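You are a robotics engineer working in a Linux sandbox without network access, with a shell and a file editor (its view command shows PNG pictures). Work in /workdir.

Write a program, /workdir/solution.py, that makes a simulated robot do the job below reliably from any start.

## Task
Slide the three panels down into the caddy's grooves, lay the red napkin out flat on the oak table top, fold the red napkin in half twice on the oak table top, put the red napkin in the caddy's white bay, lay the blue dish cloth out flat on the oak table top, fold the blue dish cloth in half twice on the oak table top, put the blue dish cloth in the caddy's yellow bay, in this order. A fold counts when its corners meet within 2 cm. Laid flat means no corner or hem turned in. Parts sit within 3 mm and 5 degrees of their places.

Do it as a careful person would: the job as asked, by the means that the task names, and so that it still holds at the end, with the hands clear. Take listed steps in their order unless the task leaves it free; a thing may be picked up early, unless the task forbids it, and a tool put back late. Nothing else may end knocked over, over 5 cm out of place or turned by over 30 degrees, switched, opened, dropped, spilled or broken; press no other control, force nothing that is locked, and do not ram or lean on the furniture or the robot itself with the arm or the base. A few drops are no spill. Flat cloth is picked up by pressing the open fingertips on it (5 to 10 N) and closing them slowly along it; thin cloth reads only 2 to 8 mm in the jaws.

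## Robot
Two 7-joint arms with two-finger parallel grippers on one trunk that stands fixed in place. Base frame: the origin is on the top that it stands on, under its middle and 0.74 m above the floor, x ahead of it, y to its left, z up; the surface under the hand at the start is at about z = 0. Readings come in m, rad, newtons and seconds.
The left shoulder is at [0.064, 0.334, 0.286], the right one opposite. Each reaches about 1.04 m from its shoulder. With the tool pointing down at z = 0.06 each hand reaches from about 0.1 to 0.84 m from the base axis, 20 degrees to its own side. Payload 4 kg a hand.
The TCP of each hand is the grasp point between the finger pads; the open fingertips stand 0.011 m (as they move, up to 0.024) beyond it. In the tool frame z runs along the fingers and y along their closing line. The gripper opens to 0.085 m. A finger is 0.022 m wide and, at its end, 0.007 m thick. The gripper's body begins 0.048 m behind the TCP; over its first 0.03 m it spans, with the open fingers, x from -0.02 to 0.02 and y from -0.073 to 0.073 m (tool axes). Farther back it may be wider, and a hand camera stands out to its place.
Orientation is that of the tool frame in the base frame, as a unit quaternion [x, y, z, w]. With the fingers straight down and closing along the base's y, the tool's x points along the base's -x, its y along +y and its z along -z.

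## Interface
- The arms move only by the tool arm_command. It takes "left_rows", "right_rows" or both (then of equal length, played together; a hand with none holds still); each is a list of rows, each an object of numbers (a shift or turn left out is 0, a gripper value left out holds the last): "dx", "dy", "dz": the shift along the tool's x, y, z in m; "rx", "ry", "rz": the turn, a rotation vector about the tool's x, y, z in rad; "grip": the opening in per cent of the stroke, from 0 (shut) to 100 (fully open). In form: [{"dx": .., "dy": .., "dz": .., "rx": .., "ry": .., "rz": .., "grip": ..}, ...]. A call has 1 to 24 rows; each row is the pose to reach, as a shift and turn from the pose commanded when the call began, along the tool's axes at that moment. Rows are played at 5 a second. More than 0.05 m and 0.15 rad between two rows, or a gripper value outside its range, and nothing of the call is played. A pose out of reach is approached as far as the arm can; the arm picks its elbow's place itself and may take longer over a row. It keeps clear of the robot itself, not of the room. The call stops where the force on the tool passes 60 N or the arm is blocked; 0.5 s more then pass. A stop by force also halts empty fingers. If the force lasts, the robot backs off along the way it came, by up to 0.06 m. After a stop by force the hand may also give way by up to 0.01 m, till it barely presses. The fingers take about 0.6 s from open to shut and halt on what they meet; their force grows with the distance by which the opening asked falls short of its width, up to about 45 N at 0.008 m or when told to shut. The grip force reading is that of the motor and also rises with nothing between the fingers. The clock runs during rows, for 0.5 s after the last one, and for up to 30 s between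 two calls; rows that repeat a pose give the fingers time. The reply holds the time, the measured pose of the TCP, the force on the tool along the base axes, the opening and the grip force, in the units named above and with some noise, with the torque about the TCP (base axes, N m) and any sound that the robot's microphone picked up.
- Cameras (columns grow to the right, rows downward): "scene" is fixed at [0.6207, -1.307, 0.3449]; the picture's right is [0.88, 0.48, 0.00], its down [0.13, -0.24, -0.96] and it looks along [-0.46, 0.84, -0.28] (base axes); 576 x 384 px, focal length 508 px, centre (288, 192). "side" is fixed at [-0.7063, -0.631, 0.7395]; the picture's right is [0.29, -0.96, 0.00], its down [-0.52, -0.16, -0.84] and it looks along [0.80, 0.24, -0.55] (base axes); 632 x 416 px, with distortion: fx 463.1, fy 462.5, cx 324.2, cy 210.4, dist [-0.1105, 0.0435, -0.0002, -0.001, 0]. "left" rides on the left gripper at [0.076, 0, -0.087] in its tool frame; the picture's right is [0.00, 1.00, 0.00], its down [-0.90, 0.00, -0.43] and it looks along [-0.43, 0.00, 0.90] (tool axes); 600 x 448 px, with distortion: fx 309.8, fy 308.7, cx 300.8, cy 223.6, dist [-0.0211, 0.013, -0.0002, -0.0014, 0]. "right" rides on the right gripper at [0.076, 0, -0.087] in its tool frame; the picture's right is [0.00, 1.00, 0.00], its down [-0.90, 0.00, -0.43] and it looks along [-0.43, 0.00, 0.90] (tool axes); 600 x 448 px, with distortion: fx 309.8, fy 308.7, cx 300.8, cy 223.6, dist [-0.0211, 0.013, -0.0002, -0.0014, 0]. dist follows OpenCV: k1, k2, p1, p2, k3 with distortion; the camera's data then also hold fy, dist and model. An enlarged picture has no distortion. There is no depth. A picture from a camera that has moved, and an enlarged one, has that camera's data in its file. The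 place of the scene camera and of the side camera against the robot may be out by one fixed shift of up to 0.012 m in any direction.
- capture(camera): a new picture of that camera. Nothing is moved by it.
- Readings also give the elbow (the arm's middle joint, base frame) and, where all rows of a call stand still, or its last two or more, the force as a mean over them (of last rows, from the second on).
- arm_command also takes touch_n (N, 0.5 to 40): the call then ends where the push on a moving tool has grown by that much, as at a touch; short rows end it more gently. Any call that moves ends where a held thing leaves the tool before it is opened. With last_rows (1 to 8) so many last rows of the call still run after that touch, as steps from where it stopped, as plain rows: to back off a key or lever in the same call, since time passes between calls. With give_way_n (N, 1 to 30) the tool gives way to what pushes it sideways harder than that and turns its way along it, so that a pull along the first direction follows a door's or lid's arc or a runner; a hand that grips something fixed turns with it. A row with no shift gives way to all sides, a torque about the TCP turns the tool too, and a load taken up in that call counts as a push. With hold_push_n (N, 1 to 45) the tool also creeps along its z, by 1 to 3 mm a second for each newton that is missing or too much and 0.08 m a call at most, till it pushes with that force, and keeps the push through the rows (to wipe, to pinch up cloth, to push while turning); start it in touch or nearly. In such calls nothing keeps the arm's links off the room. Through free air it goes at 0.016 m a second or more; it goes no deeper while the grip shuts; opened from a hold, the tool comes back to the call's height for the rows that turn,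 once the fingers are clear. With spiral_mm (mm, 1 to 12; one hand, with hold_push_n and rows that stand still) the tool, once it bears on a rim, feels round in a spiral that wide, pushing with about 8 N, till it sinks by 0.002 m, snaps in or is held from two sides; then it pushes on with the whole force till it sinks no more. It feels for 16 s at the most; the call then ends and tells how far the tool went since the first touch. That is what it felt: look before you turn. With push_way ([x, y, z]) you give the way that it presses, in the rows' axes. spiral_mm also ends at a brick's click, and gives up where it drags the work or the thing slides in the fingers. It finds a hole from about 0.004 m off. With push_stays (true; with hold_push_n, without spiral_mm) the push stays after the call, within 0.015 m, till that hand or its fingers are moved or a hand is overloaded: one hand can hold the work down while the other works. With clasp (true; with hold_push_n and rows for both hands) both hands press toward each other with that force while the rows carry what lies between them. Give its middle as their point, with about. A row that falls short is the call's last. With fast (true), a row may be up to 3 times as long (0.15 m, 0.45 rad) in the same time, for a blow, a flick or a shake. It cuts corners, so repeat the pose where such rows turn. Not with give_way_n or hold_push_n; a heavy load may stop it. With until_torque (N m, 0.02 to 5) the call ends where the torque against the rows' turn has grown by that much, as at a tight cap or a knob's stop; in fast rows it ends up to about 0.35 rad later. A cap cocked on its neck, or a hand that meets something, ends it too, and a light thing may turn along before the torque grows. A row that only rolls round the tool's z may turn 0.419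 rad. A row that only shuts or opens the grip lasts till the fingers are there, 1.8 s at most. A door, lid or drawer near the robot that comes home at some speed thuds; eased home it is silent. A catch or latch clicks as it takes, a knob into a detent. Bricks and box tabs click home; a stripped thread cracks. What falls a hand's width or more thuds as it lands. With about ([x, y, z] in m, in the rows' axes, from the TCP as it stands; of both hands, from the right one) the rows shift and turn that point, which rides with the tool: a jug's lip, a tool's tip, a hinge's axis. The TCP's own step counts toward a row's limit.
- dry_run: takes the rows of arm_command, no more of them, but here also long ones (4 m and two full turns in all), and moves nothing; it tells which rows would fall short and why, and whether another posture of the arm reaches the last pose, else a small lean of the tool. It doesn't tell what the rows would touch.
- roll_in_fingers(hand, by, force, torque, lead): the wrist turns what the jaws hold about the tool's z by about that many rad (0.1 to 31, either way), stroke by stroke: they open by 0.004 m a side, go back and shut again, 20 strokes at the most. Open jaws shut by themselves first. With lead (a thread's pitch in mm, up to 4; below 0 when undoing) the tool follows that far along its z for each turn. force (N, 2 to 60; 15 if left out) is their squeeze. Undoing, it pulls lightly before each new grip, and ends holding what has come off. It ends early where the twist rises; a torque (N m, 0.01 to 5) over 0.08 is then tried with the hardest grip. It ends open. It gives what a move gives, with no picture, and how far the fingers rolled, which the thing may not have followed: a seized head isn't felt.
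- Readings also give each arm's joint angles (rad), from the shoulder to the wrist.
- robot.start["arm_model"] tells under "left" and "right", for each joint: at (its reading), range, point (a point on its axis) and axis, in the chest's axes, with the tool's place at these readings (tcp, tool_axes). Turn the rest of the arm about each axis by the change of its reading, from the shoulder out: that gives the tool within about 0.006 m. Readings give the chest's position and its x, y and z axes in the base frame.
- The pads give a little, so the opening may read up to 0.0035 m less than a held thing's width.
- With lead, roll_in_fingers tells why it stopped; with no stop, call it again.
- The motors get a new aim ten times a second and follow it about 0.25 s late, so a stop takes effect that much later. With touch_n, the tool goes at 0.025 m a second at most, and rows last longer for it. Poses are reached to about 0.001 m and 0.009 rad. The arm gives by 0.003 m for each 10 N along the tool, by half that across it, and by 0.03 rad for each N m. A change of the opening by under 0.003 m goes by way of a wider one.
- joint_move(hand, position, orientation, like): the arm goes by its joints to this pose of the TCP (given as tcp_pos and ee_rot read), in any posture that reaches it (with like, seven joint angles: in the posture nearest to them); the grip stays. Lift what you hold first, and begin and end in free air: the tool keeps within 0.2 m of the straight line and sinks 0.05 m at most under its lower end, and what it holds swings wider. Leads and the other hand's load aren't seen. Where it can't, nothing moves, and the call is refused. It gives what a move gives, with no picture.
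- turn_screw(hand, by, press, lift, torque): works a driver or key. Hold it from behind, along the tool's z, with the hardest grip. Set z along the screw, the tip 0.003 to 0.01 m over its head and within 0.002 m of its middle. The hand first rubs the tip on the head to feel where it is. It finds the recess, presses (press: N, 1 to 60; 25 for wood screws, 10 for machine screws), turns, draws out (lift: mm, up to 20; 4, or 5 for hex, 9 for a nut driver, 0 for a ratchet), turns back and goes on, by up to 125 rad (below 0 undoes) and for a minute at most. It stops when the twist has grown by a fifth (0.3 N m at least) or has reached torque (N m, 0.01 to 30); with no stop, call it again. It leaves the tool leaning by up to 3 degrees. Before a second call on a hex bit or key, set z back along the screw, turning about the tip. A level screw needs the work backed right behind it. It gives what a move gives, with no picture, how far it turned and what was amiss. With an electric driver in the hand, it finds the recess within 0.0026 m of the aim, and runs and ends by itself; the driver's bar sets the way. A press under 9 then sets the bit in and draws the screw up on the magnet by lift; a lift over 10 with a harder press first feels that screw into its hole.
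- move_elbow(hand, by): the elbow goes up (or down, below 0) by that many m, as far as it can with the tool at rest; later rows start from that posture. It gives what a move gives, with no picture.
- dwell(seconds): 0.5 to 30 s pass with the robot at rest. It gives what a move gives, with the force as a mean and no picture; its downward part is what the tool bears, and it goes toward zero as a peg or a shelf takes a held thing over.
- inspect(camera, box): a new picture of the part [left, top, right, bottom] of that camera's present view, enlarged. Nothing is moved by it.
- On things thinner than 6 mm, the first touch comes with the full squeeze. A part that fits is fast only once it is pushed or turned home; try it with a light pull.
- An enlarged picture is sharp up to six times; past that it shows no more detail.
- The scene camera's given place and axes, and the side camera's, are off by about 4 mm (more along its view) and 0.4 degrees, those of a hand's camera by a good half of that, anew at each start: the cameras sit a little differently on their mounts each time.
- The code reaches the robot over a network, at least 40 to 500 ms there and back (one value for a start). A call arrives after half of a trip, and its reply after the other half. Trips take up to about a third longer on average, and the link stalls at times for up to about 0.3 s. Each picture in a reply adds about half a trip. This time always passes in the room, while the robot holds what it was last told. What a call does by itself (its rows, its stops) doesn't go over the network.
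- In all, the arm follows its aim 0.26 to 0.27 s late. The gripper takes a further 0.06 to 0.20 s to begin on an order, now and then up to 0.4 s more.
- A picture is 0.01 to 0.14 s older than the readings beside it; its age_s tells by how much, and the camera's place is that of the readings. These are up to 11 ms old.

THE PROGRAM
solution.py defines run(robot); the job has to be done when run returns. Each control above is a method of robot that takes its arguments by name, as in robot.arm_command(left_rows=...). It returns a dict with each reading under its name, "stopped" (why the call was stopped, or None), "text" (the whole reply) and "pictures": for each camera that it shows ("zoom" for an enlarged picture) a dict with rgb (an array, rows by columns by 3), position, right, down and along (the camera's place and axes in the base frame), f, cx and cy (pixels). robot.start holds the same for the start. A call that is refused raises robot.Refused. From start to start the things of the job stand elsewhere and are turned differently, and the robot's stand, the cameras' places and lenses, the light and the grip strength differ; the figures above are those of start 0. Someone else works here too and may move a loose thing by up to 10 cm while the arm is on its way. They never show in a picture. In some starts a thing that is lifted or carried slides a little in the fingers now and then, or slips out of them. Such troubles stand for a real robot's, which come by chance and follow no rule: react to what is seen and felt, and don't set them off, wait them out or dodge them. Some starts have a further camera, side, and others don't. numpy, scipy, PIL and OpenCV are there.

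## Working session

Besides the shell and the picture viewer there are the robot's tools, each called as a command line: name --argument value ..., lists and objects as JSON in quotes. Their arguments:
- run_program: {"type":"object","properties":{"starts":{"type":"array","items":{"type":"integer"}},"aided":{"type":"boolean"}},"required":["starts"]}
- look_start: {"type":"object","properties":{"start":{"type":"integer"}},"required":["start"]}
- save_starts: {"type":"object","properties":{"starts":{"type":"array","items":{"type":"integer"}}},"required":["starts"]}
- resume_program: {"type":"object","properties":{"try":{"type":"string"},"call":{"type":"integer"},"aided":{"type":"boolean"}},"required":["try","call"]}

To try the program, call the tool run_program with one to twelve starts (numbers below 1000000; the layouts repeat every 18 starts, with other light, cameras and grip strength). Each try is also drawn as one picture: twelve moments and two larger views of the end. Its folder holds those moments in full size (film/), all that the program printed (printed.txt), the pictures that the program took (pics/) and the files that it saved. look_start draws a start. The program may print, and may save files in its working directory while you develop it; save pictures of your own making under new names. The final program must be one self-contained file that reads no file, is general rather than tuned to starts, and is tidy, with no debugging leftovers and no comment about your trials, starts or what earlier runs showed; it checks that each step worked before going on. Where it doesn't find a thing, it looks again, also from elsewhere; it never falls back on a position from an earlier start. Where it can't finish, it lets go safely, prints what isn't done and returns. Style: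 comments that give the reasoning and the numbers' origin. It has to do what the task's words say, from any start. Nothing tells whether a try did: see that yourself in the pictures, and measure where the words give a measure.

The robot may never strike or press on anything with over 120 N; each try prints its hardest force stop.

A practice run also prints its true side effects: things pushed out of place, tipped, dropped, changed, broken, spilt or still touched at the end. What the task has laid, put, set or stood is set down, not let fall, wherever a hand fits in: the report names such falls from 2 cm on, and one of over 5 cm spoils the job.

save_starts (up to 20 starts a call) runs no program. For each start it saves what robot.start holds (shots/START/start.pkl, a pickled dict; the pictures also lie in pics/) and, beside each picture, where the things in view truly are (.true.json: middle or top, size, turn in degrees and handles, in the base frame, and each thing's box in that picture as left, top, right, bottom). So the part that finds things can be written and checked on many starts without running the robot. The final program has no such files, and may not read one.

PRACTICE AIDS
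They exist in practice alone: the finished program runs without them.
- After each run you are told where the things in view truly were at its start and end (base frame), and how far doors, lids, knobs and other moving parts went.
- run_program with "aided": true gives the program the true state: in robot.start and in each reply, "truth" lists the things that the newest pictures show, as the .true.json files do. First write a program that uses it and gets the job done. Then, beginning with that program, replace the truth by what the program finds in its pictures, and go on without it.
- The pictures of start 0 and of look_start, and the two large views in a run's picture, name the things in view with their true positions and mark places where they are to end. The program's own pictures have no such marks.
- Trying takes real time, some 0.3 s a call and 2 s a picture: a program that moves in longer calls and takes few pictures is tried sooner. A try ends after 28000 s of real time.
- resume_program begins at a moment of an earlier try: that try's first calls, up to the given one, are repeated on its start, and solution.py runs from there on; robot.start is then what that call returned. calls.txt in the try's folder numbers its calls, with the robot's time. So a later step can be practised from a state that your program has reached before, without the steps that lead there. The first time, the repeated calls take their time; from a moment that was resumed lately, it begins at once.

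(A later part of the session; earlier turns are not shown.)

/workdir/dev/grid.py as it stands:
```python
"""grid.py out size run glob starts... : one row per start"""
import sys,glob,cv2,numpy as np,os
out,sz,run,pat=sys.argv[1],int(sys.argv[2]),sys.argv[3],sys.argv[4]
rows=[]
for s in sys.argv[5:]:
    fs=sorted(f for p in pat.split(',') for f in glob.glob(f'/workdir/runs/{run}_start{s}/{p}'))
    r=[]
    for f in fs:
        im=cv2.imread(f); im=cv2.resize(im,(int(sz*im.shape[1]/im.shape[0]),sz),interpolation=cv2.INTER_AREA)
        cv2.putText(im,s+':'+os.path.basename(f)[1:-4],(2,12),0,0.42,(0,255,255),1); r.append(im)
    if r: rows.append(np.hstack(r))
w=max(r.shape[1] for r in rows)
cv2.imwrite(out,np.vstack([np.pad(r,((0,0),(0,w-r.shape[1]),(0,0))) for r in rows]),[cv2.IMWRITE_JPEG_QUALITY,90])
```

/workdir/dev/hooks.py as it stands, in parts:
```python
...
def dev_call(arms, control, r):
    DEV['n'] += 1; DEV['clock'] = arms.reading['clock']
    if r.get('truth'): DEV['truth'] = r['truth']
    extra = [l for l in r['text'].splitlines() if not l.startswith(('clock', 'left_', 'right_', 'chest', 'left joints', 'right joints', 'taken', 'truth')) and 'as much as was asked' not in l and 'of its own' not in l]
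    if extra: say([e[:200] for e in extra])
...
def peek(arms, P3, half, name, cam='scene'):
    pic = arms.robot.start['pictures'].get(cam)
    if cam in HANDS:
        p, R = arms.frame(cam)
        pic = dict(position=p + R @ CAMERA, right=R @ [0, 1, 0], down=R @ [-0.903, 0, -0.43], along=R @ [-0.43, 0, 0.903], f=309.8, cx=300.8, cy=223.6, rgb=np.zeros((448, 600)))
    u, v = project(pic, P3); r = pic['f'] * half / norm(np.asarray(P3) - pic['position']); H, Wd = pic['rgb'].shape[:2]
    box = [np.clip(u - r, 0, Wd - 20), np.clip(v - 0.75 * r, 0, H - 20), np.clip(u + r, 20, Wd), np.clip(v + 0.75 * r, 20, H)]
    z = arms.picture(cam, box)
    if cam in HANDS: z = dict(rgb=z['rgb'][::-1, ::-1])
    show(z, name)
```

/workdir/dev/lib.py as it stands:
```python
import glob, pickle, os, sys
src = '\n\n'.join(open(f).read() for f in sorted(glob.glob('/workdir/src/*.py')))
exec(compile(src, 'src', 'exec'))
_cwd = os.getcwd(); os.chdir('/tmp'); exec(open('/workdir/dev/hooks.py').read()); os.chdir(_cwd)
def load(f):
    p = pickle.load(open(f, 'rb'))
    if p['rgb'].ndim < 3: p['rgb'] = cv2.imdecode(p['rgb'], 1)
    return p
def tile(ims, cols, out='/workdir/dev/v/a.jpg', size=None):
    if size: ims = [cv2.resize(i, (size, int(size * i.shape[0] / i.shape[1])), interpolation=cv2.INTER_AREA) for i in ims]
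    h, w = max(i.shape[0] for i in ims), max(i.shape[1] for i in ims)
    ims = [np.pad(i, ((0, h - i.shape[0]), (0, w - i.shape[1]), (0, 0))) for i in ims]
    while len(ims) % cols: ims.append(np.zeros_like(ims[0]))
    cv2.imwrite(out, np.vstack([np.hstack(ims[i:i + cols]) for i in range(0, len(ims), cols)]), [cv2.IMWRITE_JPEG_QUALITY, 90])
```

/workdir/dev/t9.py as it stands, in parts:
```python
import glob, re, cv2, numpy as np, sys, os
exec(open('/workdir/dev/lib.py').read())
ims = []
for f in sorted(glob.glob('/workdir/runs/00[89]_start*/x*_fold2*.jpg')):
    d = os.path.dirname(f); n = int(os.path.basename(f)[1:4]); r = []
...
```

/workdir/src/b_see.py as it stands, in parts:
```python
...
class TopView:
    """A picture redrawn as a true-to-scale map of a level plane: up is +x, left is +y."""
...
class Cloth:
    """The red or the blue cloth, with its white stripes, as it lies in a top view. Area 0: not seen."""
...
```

```bash
cd /workdir; for s in 0 1 2 3 4 5 6 7 8 9 10 12; do echo "== $s: $(grep -h -E 'TRIAL|TROUBLE|Error' runs/010_start$s/log.txt | cut -d' ' -f3- | sed 's/TRIAL //; s/red even //; s/red ledge /L/; s/blue even /B/' | cut -c1-110 | tr '\n' ';')"; done; python3 dev/grid.py dev/v/a.jpg 170 010 'x*_z_*.jpg' 0 1 2 3 4 5 6 8 9 10 12
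```

```text
== 0: TROUBLE a pinch missed Q;a50p8 w 2.1 2.1;d85p22 w 76.4 3.2;TROUBLE stopped in row 3 (left hand): the force on the tool passed its limit at 67 N (the readings are from af;
== 1: TROUBLE a pinch missed P;
== 2: Lhcorner w 2.3 2.3;Lgover w 2.4 2.4;Lhcorner w 2.6 2.6;Liscoop w 4.8 2.9;Lhcorner w 2.7 2.7;
== 3: Bb85p8 w 4.1 3.7;Be65p3 w 11.6 11.6;Bhcorner w 3.5 3.5;Ba50p8 w 4.2 4.2;TROUBLE a hand fell short;
== 4: 
== 5: Lhcorner w 2.7 2.7;Lgover w 2.4 2.4;
== 6: c50p22 w 2.2 2.2;fslow w 3.3 3.3;iscoop w 7.9 2.8;b85p8 w 2.7 2.7;e65p3 w 2.4 2.4;hcorner w 9.4 9.4;a50p8 w 3.4 2.5;d85p22 w 3.2 3.2;
== 7: TROUBLE the pinch missed;Bjscoop45 w 2.9 2.9;
== 8: Lhcorner w 12.0 11.5;Lgover w 3.1 3.1;Lhcorner w 12.3 12.3;
== 9: TROUBLE stopped in row 5 (left hand): the force on the tool passed its limit at 60 N (the readings are from af;d85p22 w 82.5 2.5;TROUBLE stopped in row 3 (left hand): the force on the tool passed its limit at 77 N (the readings are from af;gover w 1.9 1.9;
== 10: a50p8 w 4.3 4.3;d85p22 w 88.1 3.1;TROUBLE stopped in row 3 (left hand): the force on the tool passed its limit at 78 N (the readings are from af;
== 12: e65p3 w 12.8 12.8;hcorner w 6.8 3.5;a50p8 w 8.0 3.7;d85p22 w 87.9 3.7;TROUBLE stopped in row 3 (left hand): the force on the tool passed its limit at 81 N (the readings are from af;gover w 2.0 2.0;
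```

View /workdir/dev/v/a.jpg

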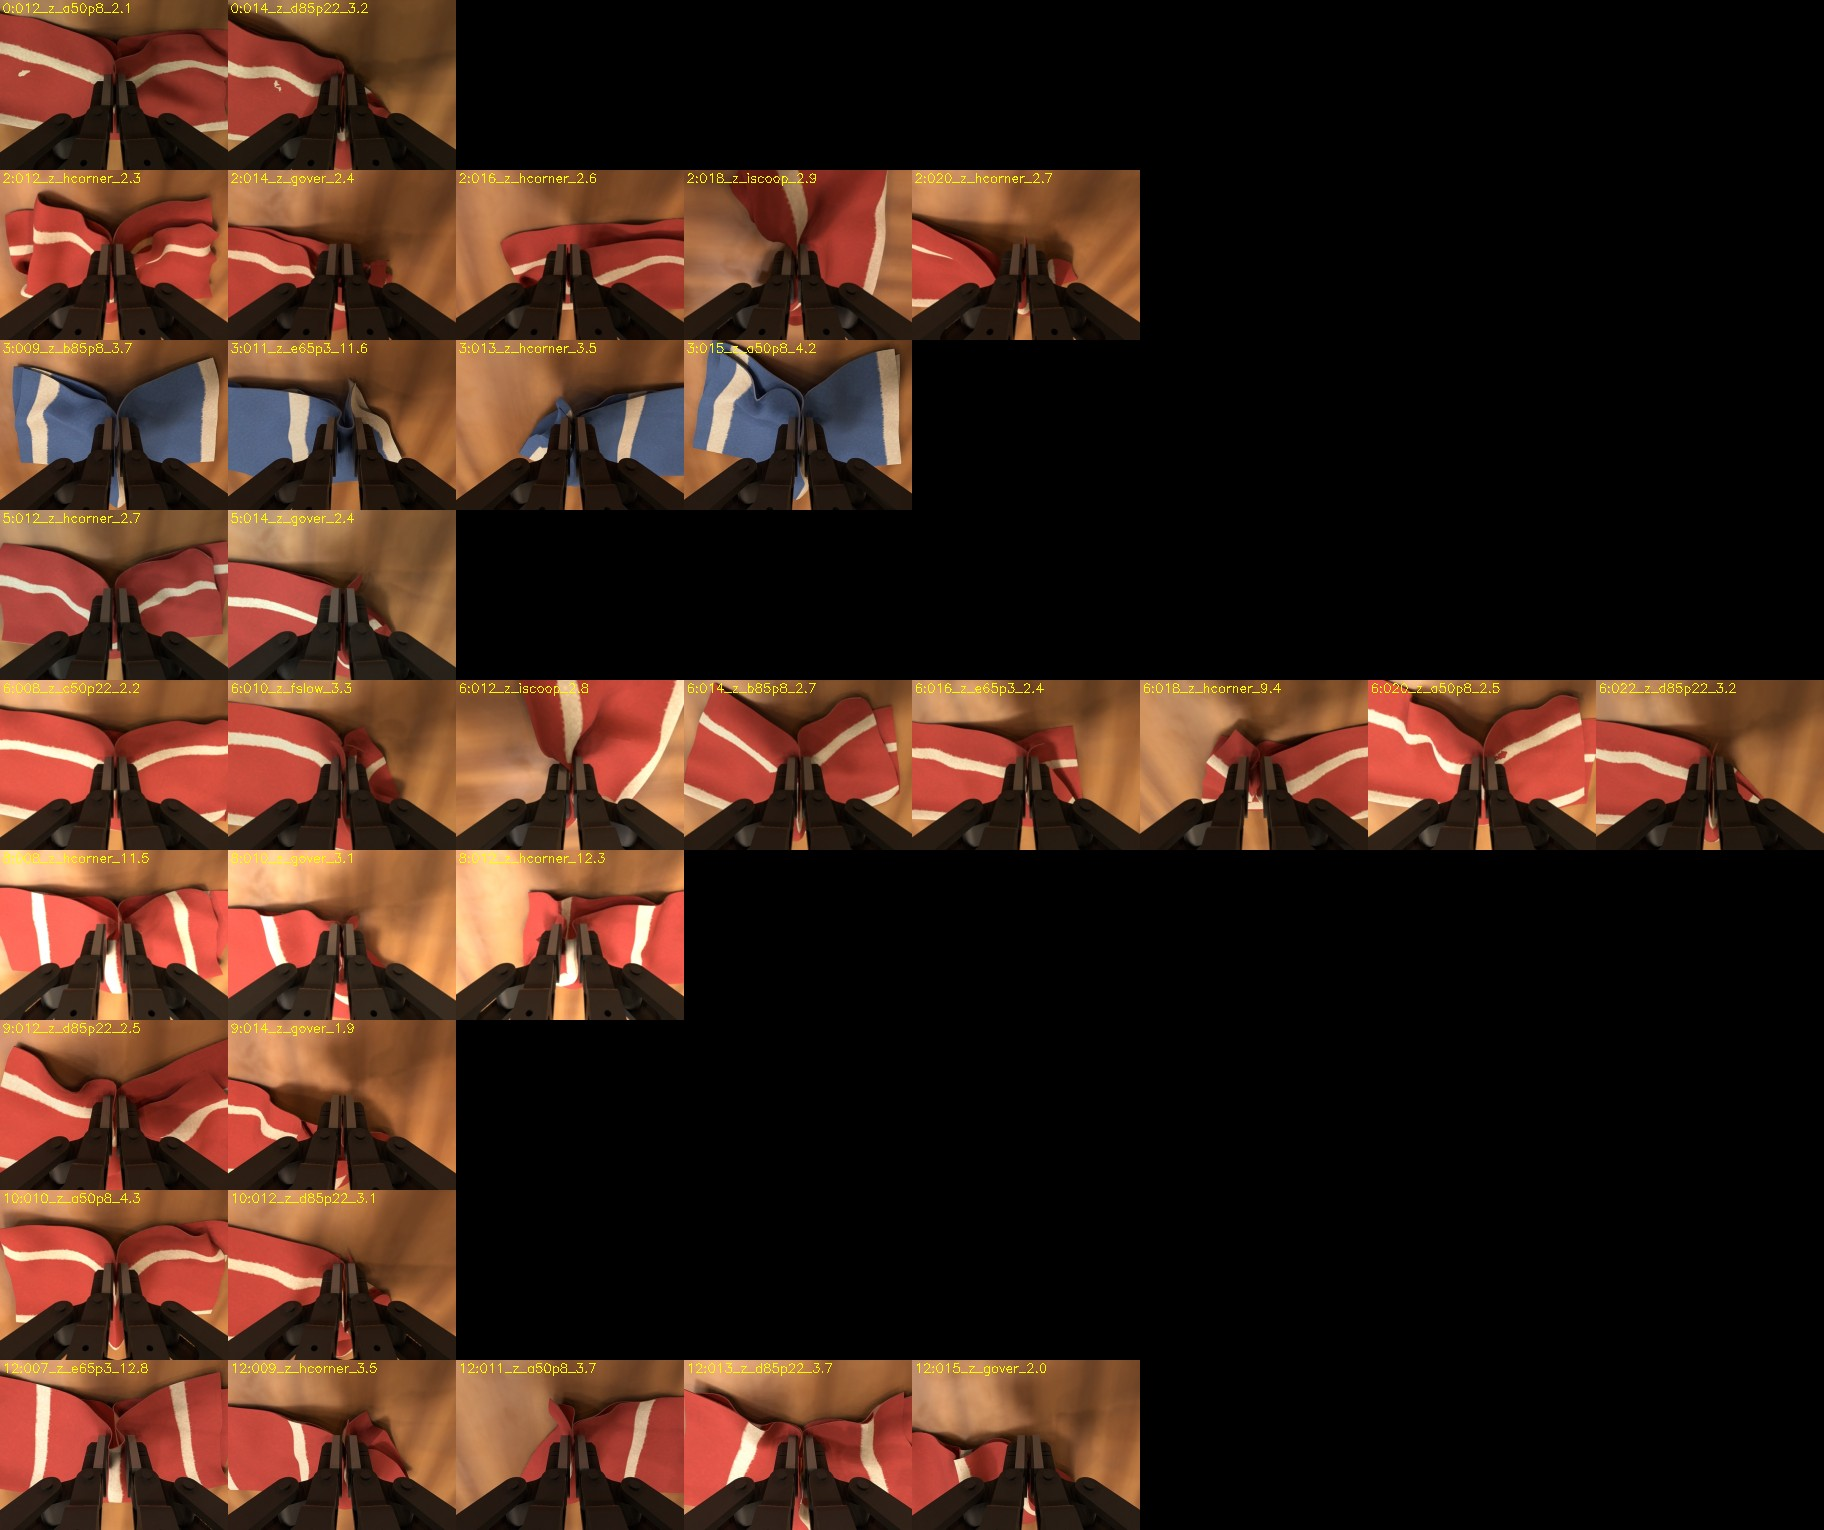

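```bash
cd /workdir && python3 dev/grid.py dev/v/a.jpg 165 010 'x*_it.jpg,x*_g_*.jpg,x*strip.jpg' 0 1 2 3 4 5 6 7 8 9 10 12; python3 -c "
import cv2; a=cv2.imread('/workdir/dev/v/a.jpg'); cv2.imwrite('/workdir/dev/v/a.jpg',a[:,:165*11])"
```

```text
(no output)
```

View /workdir/dev/v/a.jpg

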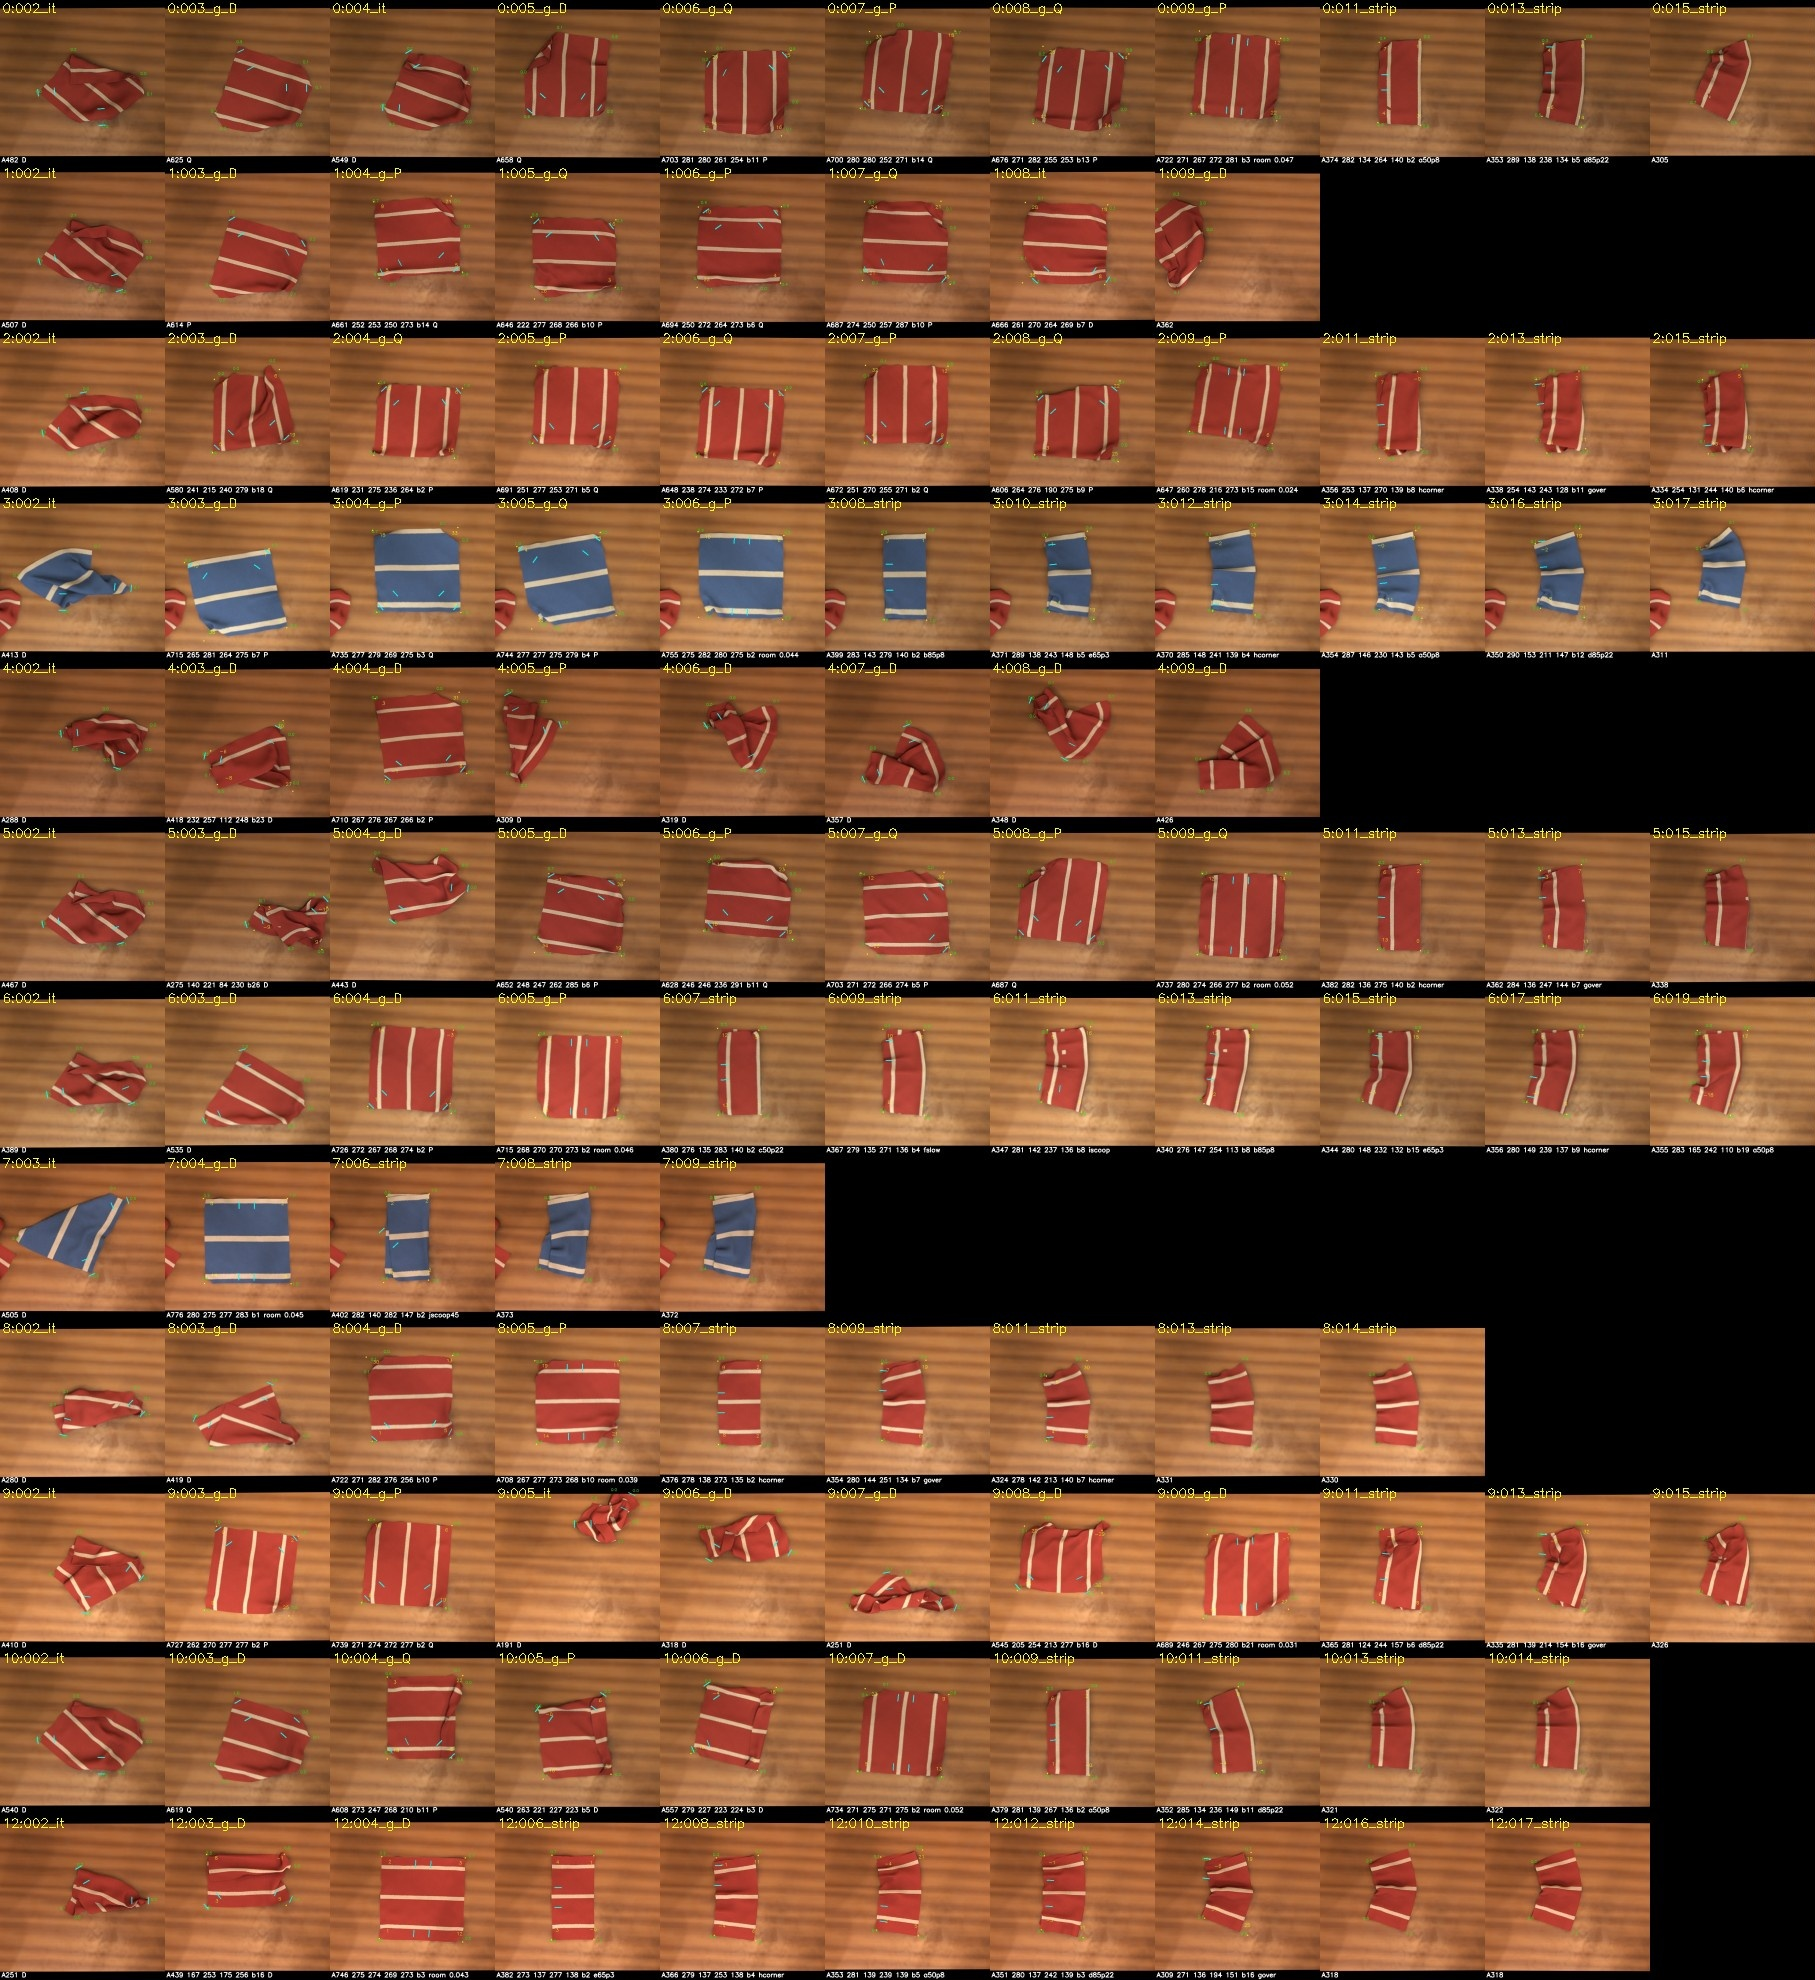

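```bash
cd /workdir && python3 - <<'EOF'
import glob, cv2, numpy as np
exec(open('/workdir/dev/lib.py').read())
fs = ['010_start12/x007*', '010_start8/x008*', '010_start3/x011*', '010_start2/x012*', '010_start5/x012*', '010_start0/x012*', '010_start10/x010*', '010_start3/x009*']
ims = []
for f in fs:
    g = glob.glob('/workdir/runs/' + f)[0]; im = cv2.imread(g); h, w = im.shape[:2]
    im = cv2.resize(im[int(h * .1):int(h * .75), int(w * .2):int(w * .8)], (440, 470), interpolation=cv2.INTER_CUBIC)
    im = (255 * (im / 255.) ** 0.7).astype(np.uint8)
    cv2.putText(im, g[14:-4], (2, 14), 0, 0.5, (0, 255, 255), 1); ims.append(im)
tile(ims, 4)
EOF
cut -c1-190 runs/010_start4/log.txt | head -20; grep -B3 -A2 "60 N" runs/010_start9/log.txt | cut -c1-260; tail -4 runs/010_start1/log.txt | cut -c1-200; head -5 runs/010_start5/log.txt | cut -c1-200
```

```text
#8 t=17 pinched real=36 l [0.314, 0.217, 0.025] w0.0024 F[-0.0, 1.3, 7.7] | r [0.4, -0.479, 0.301] w0.0853 F[-0.1, 0.1, 0.0]
#19 t=51 pinched real=131 l [0.431, 0.042, 0.027] w0.0061 F[0.6, 0.0, 7.3] | r [0.343, -0.12, 0.026] w0.0115 F[0.4, -0.7, 7.4]
#21 t=56 taut real=159 l [0.578, 0.104, 0.341] w0.0023 F[-0.5, -0.4, -0.6] | r [0.579, -0.105, 0.342] w0.0026 F[0.2, 1.3, -1.1]
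#33 t=88 pinched real=246 l [0.352, 0.112, 0.025] w0.0020 F[0.3, -2.7, 7.4] | r [0.426, -0.085, 0.025] w0.0022 F[-2.5, 3.2, 7.4]
#35 t=91 taut real=261 l [0.22, 0.106, 0.343] w0.0020 F[-0.8, -2.2, -1.0] | r [0.22, -0.106, 0.341] w0.0023 F[0.2, 2.5, -0.5]
#46 t=124 pinched real=343 l [0.309, 0.062, 0.025] w0.0019 F[-0.5, -0.3, 7.6] | r [0.332, -0.14, 0.025] w0.0022 F[-0.1, 0.5, 7.5]
#48 t=130 ['stopped in row 7 (right hand): the held thing left the tool; the commanded pose is now the measured one']
#49 t=134 taut real=379 l [0.58, 0.19, 0.345] w0.0019 F[-0.3, -0.2, -0.1] | r [0.58, -0.189, 0.345] w0.0008 F[1.3, -0.4, -0.3]
#52 t=142 ['right hand out of reach, approached as far as the arm can: row 9 (row 9: joint 4 at its end (1 is at the shoulder); short by 0.001 m and 0.0 rad)']
#60 t=165 pinched real=487 l [0.535, 0.216, 0.026] w0.0045 F[-1.5, -0.7, 7.2] | r [0.45, 0.084, 0.025] w0.0015 F[-0.5, 1.0, 7.2]
#62 t=172 taut real=520 l [0.22, 0.088, 0.341] w0.0027 F[0.5, -0.4, 0.1] | r [0.218, -0.089, 0.341] w0.0015 F[0.8, 0.4, -0.3]
#73 t=198 pinched real=605 l [0.473, 0.098, 0.026] w0.0032 F[-0.0, -0.2, 8.0] | r [0.336, -0.039, 0.025] w0.0025 F[1.3, 0.4, 7.8]
#75 t=202 taut real=631 l [0.58, 0.102, 0.341] w0.0030 F[-0.2, -1.8, -0.3] | r [0.58, -0.101, 0.342] w0.0025 F[0.5, 1.6, -0.5]
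#86 t=231 pinched real=725 l [0.292, 0.118, 0.025] w0.0034 F[1.0, -1.4, 7.2] | r [0.429, -0.004, 0.025] w0.0025 F[-1.3, -0.2, 7.3]
#88 t=235 taut real=747 l [0.22, 0.096, 0.342] w0.0032 F[0.3, -1.9, 0.4] | r [0.22, -0.095, 0.342] w0.0016 F[0.3, 1.3, 0.4]
#99 t=267 pinched real=829 l [0.528, 0.11, 0.026] w0.0030 F[-2.0, -1.3, 7.2] | r [0.373, 0.016, 0.025] w0.0036 F[2.8, 0.4, 7.1]
#101 t=272 taut real=850 l [0.58, 0.092, 0.342] w0.0030 F[-0.4, -2.1, 0.2] | r [0.578, -0.093, 0.339] w0.0028 F[0.0, 1.9, 0.3]
#108 t=287 END real=887
#31 t=94 pinched real=225 l [0.503, 0.075, 0.026] w0.0021 F[0.3, -1.9, 7.3] | r [0.477, -0.131, 0.025] w0.0018 F[0.5, 1.8, 7.4]
#33 t=100 taut real=246 l [0.22, 0.103, 0.342] w0.0021 F[-0.1, -1.4, 0.0] | r [0.221, -0.105, 0.342] w0.0018 F[0.7, 1.0, 0.2]
#45 t=129 pinched real=311 l [0.322, 0.123, 0.025] w0.0011 F[-0.7, 0.5, 8.2] | r [0.309, -0.068, 0.026] w0.0022 F[-0.8, -0.1, 8.4]
#47 t=136 ['stops so far: 1, the hardest at 60 N', 'stopped in row 5 (left hand): the force on the tool passed its limit at 60 N (the readings are from after the stop); the commanded pose is now the measured one']
#47 t=136 TROUBLE stopped in row 5 (left hand): the force on the tool passed its limit at 60 N (the readings are from after the stop); the commanded pose is now the measured one
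#48 t=139 ['stops so far: 1, the hardest at 60 N']
#49 t=142 ['stops so far: 1, the hardest at 60 N']
#50 t=148 ['stops so far: 1, the hardest at 60 N']
#51 t=148 ['stops so far: 1, the hardest at 60 N']
#53 t=153 ['stops so far: 1, the hardest at 60 N']
#54 t=157 ['stops so far: 1, the hardest at 60 N']
#55 t=159 ['stops so far: 1, the hardest at 60 N']
#56 t=161 ['stops so far: 1, the hardest at 60 N']
#57 t=168 ['stops so far: 1, the hardest at 60 N']
#57 t=168 pinched real=441 l [0.545, -0.02, 0.026] w0.0024 F[0.3, -0.6, 6.9] | r [0.617, -0.164, 0.026] w0.0020 F[-0.2, 1.2, 7.1]
#58 t=172 ['stops so far: 1, the hardest at 60 N']
#59 t=174 ['stops so far: 1, the hardest at 60 N']
#59 t=174 taut real=475 l [0.221, 0.095, 0.344] w0.0026 F[0.4, -2.0, -0.5] | r [0.22, -0.092, 0.341] w0.0020 F[-0.5, 1.2, 0.0]
#60 t=178 ['stops so far: 1, the hardest at 60 N']
#61 t=180 ['stops so far: 1, the hardest at 60 N']
#62 t=182 ['stops so far: 1, the hardest at 60 N']
#63 t=185 ['stops so far: 1, the hardest at 60 N']
#64 t=188 ['stops so far: 1, the hardest at 60 N']
#65 t=192 ['stops so far: 1, the hardest at 60 N']
#66 t=193 ['stops so far: 1, the hardest at 60 N']
#68 t=200 ['stops so far: 1, the hardest at 60 N']
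#69 t=201 ['stops so far: 1, the hardest at 60 N']
#70 t=203 ['stops so far: 1, the hardest at 60 N']
#71 t=211 ['stops so far: 1, the hardest at 60 N']
#71 t=211 pinched real=579 l [0.45, 0.097, 0.025] w0.0028 F[0.6, -0.9, 7.2] | r [0.463, -0.13, 0.025] w0.0020 F[0.5, 2.1, 7.1]
#72 t=213 ['stops so far: 1, the hardest at 60 N']
#73 t=216 ['stops so far: 1, the hardest at 60 N']
#73 t=216 taut real=603 l [0.579, 0.138, 0.343] w0.0028 F[-0.5, -1.9, -0.1] | r [0.581, -0.137, 0.341] w0.0020 F[0.6, 1.5, 0.1]
#74 t=220 ['stops so far: 1, the hardest at 60 N']
#75 t=221 ['stops so far: 1, the hardest at 60 N']
#76 t=224 ['stops so far: 1, the hardest at 60 N']
#77 t=226 ['stops so far: 1, the hardest at 60 N']
#78 t=231 ['stops so far: 1, the hardest at 60 N']
#79 t=232 ['stops so far: 1, the hardest at 60 N']
#81 t=236 ['stops so far: 1, the hardest at 60 N']
#82 t=238 ['stops so far: 1, the hardest at 60 N']
#83 t=240 ['stops so far: 1, the hardest at 60 N']
#84 t=248 ['stops so far: 1, the hardest at 60 N']
#84 t=248 pinched real=698 l [0.356, 0.063, 0.025] w0.0025 F[-1.3, -0.6, 7.4] | r [0.28, -0.131, 0.026] w0.0017 F[0.2, 1.5, 7.4]
#85 t=251 ['stops so far: 1, the hardest at 60 N']
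#86 t=252 ['stops so far: 1, the hardest at 60 N']
#86 t=252 taut real=716 l [0.22, 0.11, 0.342] w0.0021 F[-1.0, -2.0, -0.6] | r [0.221, -0.11, 0.343] w0.0017 F[0.6, 0.9, -0.5]
#87 t=256 ['stops so far: 1, the hardest at 60 N']
#88 t=258 ['stops so far: 1, the hardest at 60 N']
#89 t=260 ['stops so far: 1, the hardest at 60 N']
#90 t=263 ['stops so far: 1, the hardest at 60 N']
#91 t=265 ['stops so far: 1, the hardest at 60 N']
#92 t=266 ['stops so far: 1, the hardest at 60 N']
#94 t=270 ['stops so far: 1, the hardest at 60 N']
#95 t=274 ['stops so far: 1, the hardest at 60 N']
#96 t=276 ['stops so far: 1, the hardest at 60 N']
#97 t=277 ['stops so far: 1, the hardest at 60 N']
#98 t=286 ['stops so far: 1, the hardest at 60 N']
#98 t=286 pinched real=785 l [0.354, 0.154, 0.025] w0.0022 F[-0.6, -3.9, 7.4] | r [0.344, -0.03, 0.025] w0.0028 F[1.4, 4.2, 7.3]
#99 t=289 ['stops so far: 1, the hardest at 60 N']
#100 t=290 ['stops so far: 1, the hardest at 60 N']
#100 t=290 taut real=801 l [0.578, 0.092, 0.339] w0.0022 F[-0.6, -1.7, 0.1] | r [0.582, -0.092, 0.338] w0.0028 F[-0.3, 2.8, -0.9]
#101 t=294 ['stops so far: 1, the hardest at 60 N']
#102 t=296 ['stops so far: 1, the hardest at 60 N']
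#103 t=298 ['stops so far: 1, the hardest at 60 N']
#104 t=300 ['stops so far: 1, the hardest at 60 N']
#105 t=303 ['stops so far: 1, the hardest at 60 N']
#106 t=307 ['stops so far: 1, the hardest at 60 N']
#107 t=308 ['stops so far: 1, the hardest at 60 N']
#109 t=312 ['stops so far: 1, the hardest at 60 N']
#110 t=316 ['stops so far: 1, the hardest at 60 N']
#111 t=318 ['stops so far: 1, the hardest at 60 N']
#112 t=319 ['stops so far: 1, the hardest at 60 N']
#113 t=327 ['stops so far: 1, the hardest at 60 N']
#113 t=327 pinched real=868 l [0.272, -0.039, 0.025] w0.0020 F[-0.1, 0.2, 8.2] | r [0.487, -0.023, 0.026] w0.0021 F[-0.4, -0.7, 8.3]
#114 t=330 ['stops so far: 1, the hardest at 60 N']
#116 t=334 ['stops so far: 1, the hardest at 60 N']
#117 t=337 ['stops so far: 1, the hardest at 60 N']
#118 t=340 ['stops so far: 1, the hardest at 60 N']
#119 t=344 ['stops so far: 1, the hardest at 60 N']
#120 t=345 ['stops so far: 1, the hardest at 60 N']
#122 t=349 ['stops so far: 1, the hardest at 60 N']
#123 t=350 ['stops so far: 1, the hardest at 60 N']
#124 t=352 ['stops so far: 1, the hardest at 60 N']
#125 t=404 ['stops so far: 1, the hardest at 60 N']
#126 t=405 ['stops so far: 1, the hardest at 60 N', 'stopped in row 4 (left hand): the held thing left the tool; the commanded pose is now the measured one']
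#127 t=406 ['stops so far: 1, the hardest at 60 N']
#127 t=406 TRIAL red even d85p22 w 82.5 2.5
#129 t=408 ['stops so far: 2, the hardest at 77 N', 'stopped in row 3 (left hand): the force on the tool passed its limit at 77 N (the readings are from after the stop); the commanded pose is now the measured one']
#96 t=279 pinched real=705 l [0.312, 0.102, 0.025] w0.0020 F[0.3, -2.9, 7.3] | r [0.311, -0.093, 0.026] w0.0010 F[0.4, 0.8, 7.4]
#98 t=289 taut real=734 l [0.581, 0.19, 0.347] w0.0020 F[0.2, -0.3, -0.1] | r [0.582, -0.19, 0.345] w0.0003 F[-0.2, 0.0, 1.4]
#101 t=297 ['left hand out of reach, approached as far as the arm can: row 10 (row 10: joint 4 at its end (1 is at the shoulder); short by 0.003 m and 0.0 rad)', 'right hand out of reach, approached a
#105 t=306 END real=774
#8 t=17 pinched real=28 l [0.416, 0.207, 0.025] w0.0024 F[-0.9, 0.9, 8.0] | r [0.4, -0.48, 0.3] w0.0852 F[-0.1, -0.0, 0.0]
#18 t=50 pinched real=106 l [0.353, 0.102, 0.025] w0.0024 F[0.3, -1.6, 7.4] | r [0.31, -0.114, 0.026] w0.0039 F[0.7, 1.7, 7.3]
#20 t=55 taut real=130 l [0.579, 0.113, 0.342] w0.0024 F[-1.4, -3.0, -0.2] | r [0.582, -0.113, 0.339] w0.0025 F[-1.0, 2.1, -0.7]
#32 t=89 pinched real=227 l [0.352, -0.024, 0.025] w0.0019 F[0.1, -1.8, 7.2] | r [0.41, -0.236, 0.026] w0.0025 F[-0.0, 0.4, 7.2]
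#34 t=93 taut real=253 l [0.22, 0.121, 0.343] w0.0019 F[-0.1, -0.1, -0.2] | r [0.22, -0.12, 0.343] w0.0028 F[0.4, 1.7, 0.6]
```

View /workdir/dev/v/a.jpg

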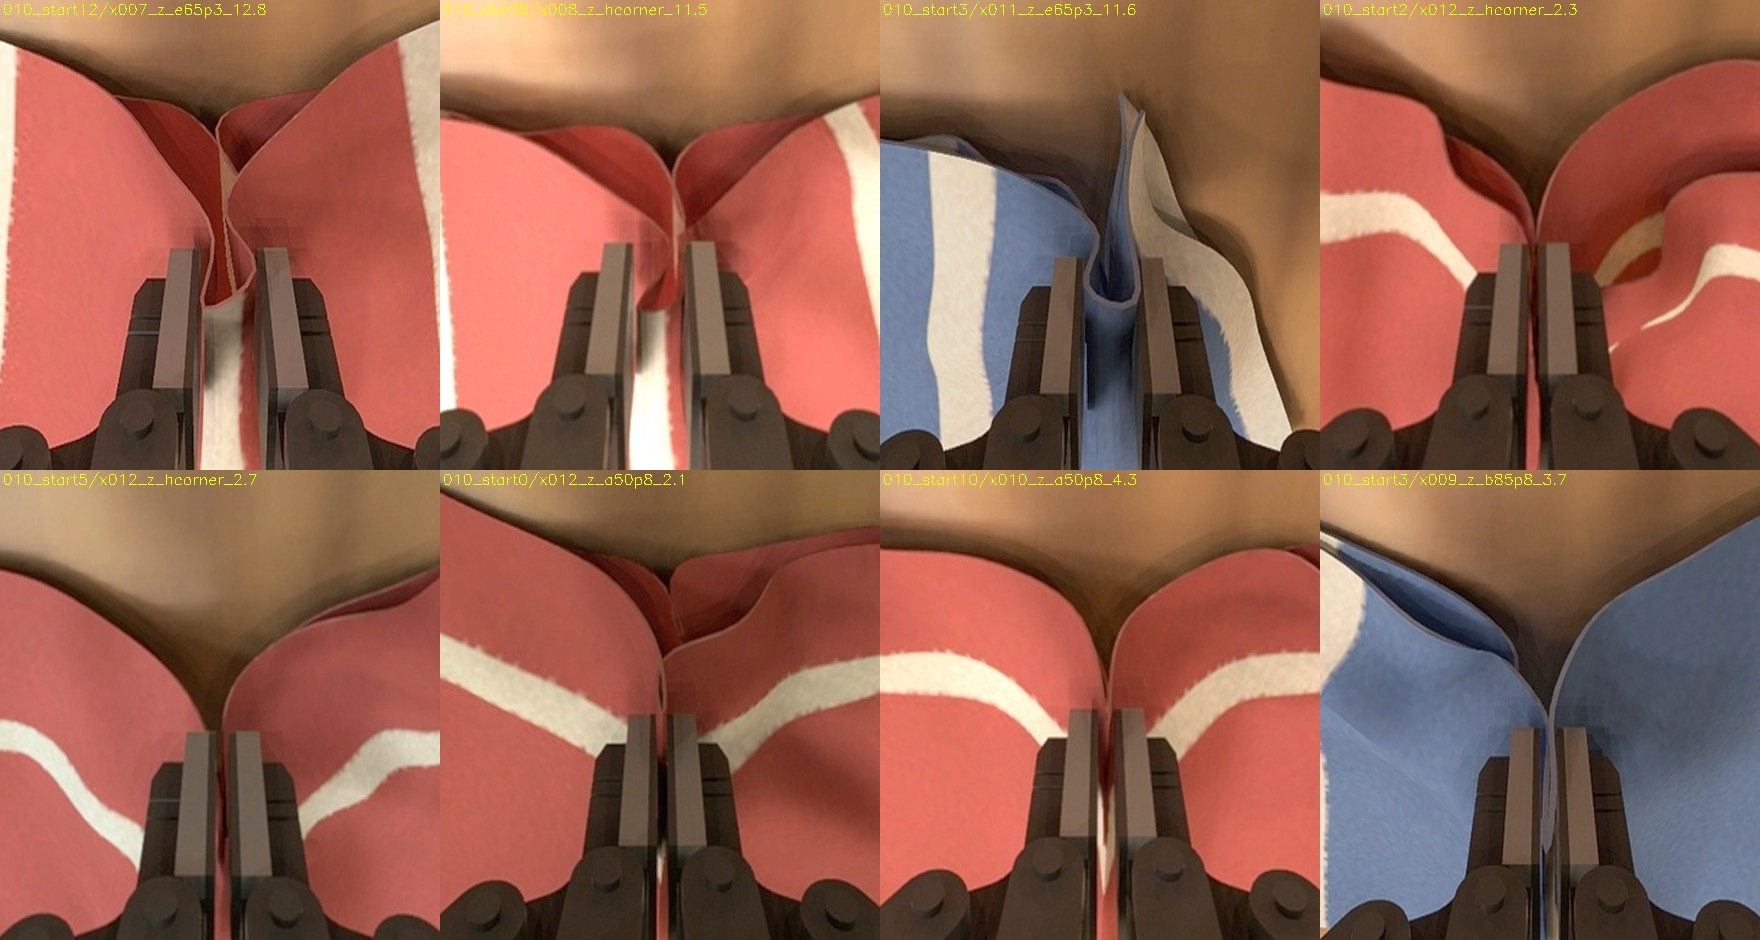

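```bash
cd /workdir && sed -i "s/and 'of its own' not in l\]/and 'of its own' not in l and 'stops so far' not in l]/" dev/hooks.py; sed -n 44,50p runs/010_start9/calls.txt | cut -c1-330; python3 - <<'EOF'
import glob, cv2, numpy as np, os
exec(open('/workdir/dev/lib.py').read())
ims = []
for f in sorted(glob.glob('/workdir/runs/009_start*/p*_g_Dpull.pkl')) + sorted(glob.glob('/workdir/runs/009_start*/p*_g_Dsaw.pkl')) + sorted(glob.glob('/workdir/runs/010_start*/p*_g_D.pkl')):
    p = load(f); v = TopView(p, p['position'], 0.2); c = max((Cloth(v, k) for k in ('red', 'blue')), key=lambda c: c.area)
    if c.area < 0.068: continue
    im = TopView(p, c.centre, 0.16).rgb[:, :, ::-1].copy()
    cv2.putText(im, f[14:-4].replace('_start', ' '), (2, 12), 0, 0.45, (0, 255, 255), 1); ims.append(im)
tile(ims, 6)
EOF
```

```text
44 124.6 s arm_command
45 129.2 s arm_command
46 134.1 s arm_command
47 135.7 s arm_command
48 138.8 s arm_command
49 141.8 s arm_command
50 147.6 s arm_command
```

View /workdir/dev/v/a.jpg

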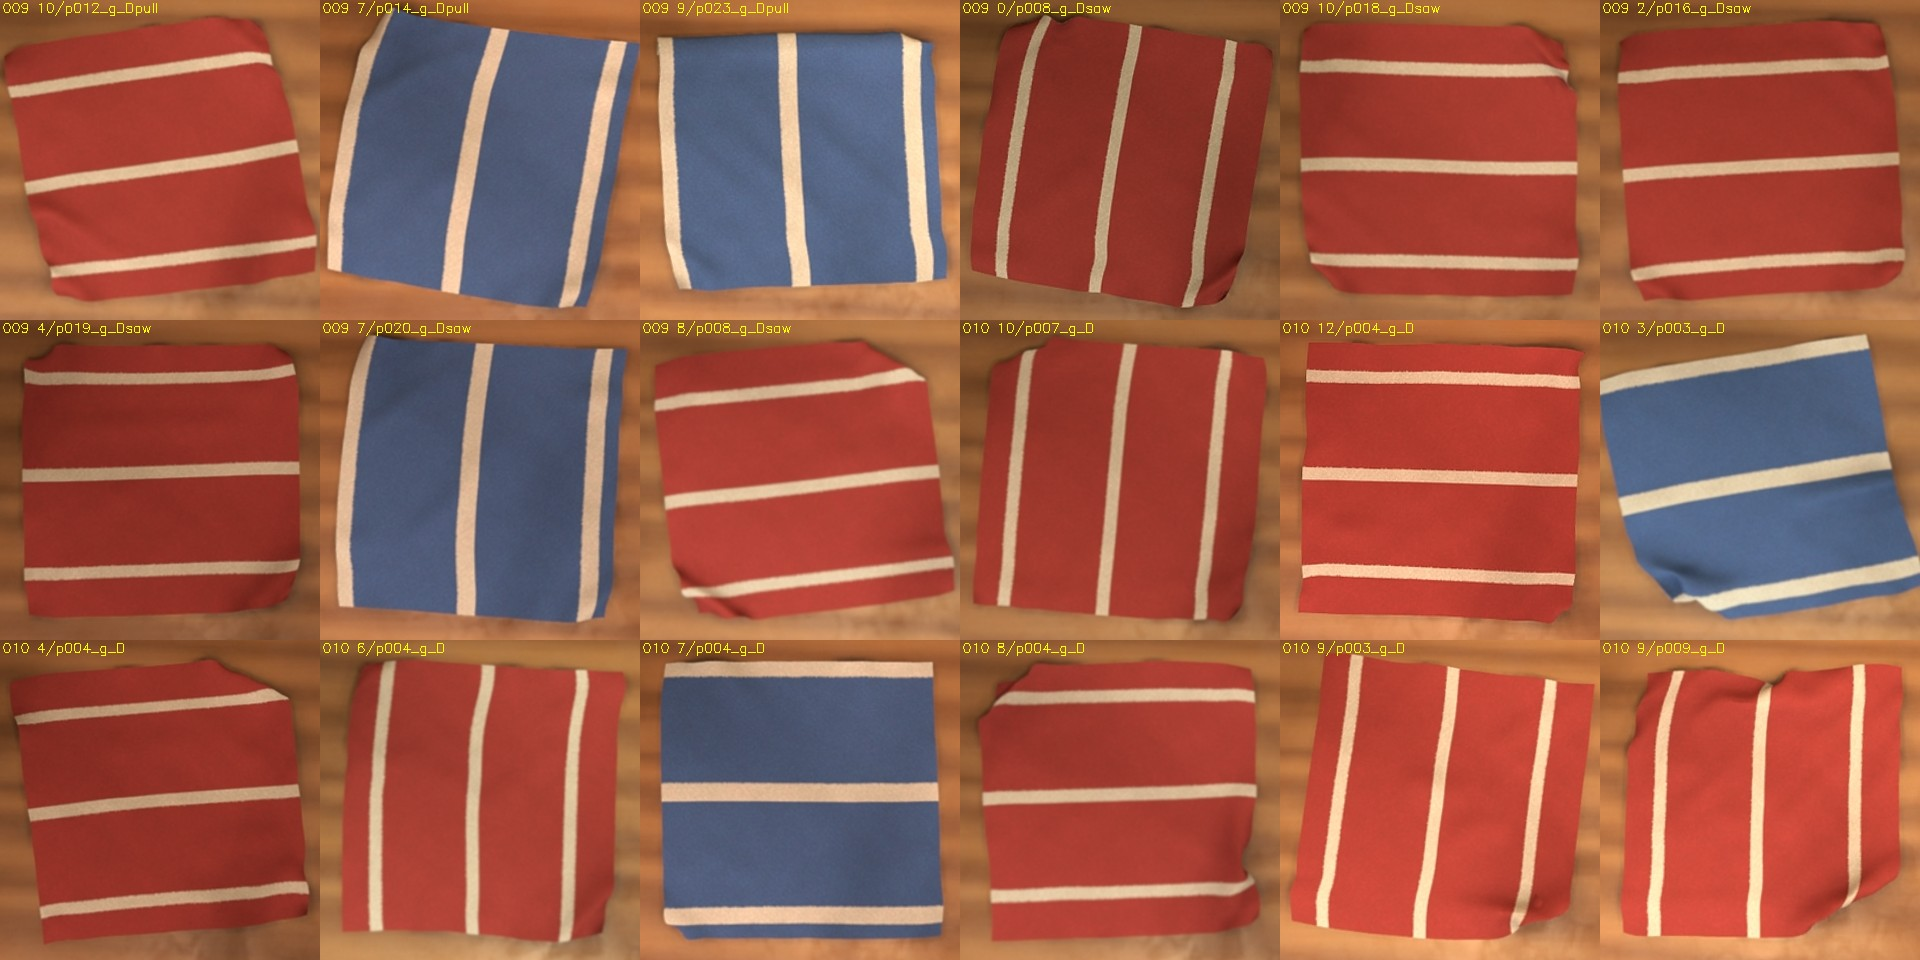

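```bash
cd /workdir && cat > dev/t10.py <<'EOF'
import glob, cv2, numpy as np, os, sys
exec(open('/workdir/dev/lib.py').read())
rows = []
for r in sys.argv[1:]:
    ims = []
    for f in sorted(glob.glob('/workdir/runs/%s/p*.pkl' % r)):
        p = load(f); v = TopView(p, p['position'], 0.22); c = max((Cloth(v, k) for k in ('red', 'blue')), key=lambda c: c.area)
        if c.area < 0.064 and 'fold1' not in f: continue
        im = TopView(p, c.centre, 0.16, scale=0.00105).rgb[:, :, ::-1].copy()
        im = (255 * (im / 255.) ** 0.75).astype(np.uint8)
        cv2.putText(im, f[14:-4].replace('_start', ' '), (2, 12), 0, 0.45, (0, 255, 255), 1); ims.append(im)
    rows.append(np.hstack(ims[-6:]))
tile(rows, 1)
EOF
python3 dev/t10.py 009_start2 009_start7 009_start10 009_start0
```

```text
(no output)
```

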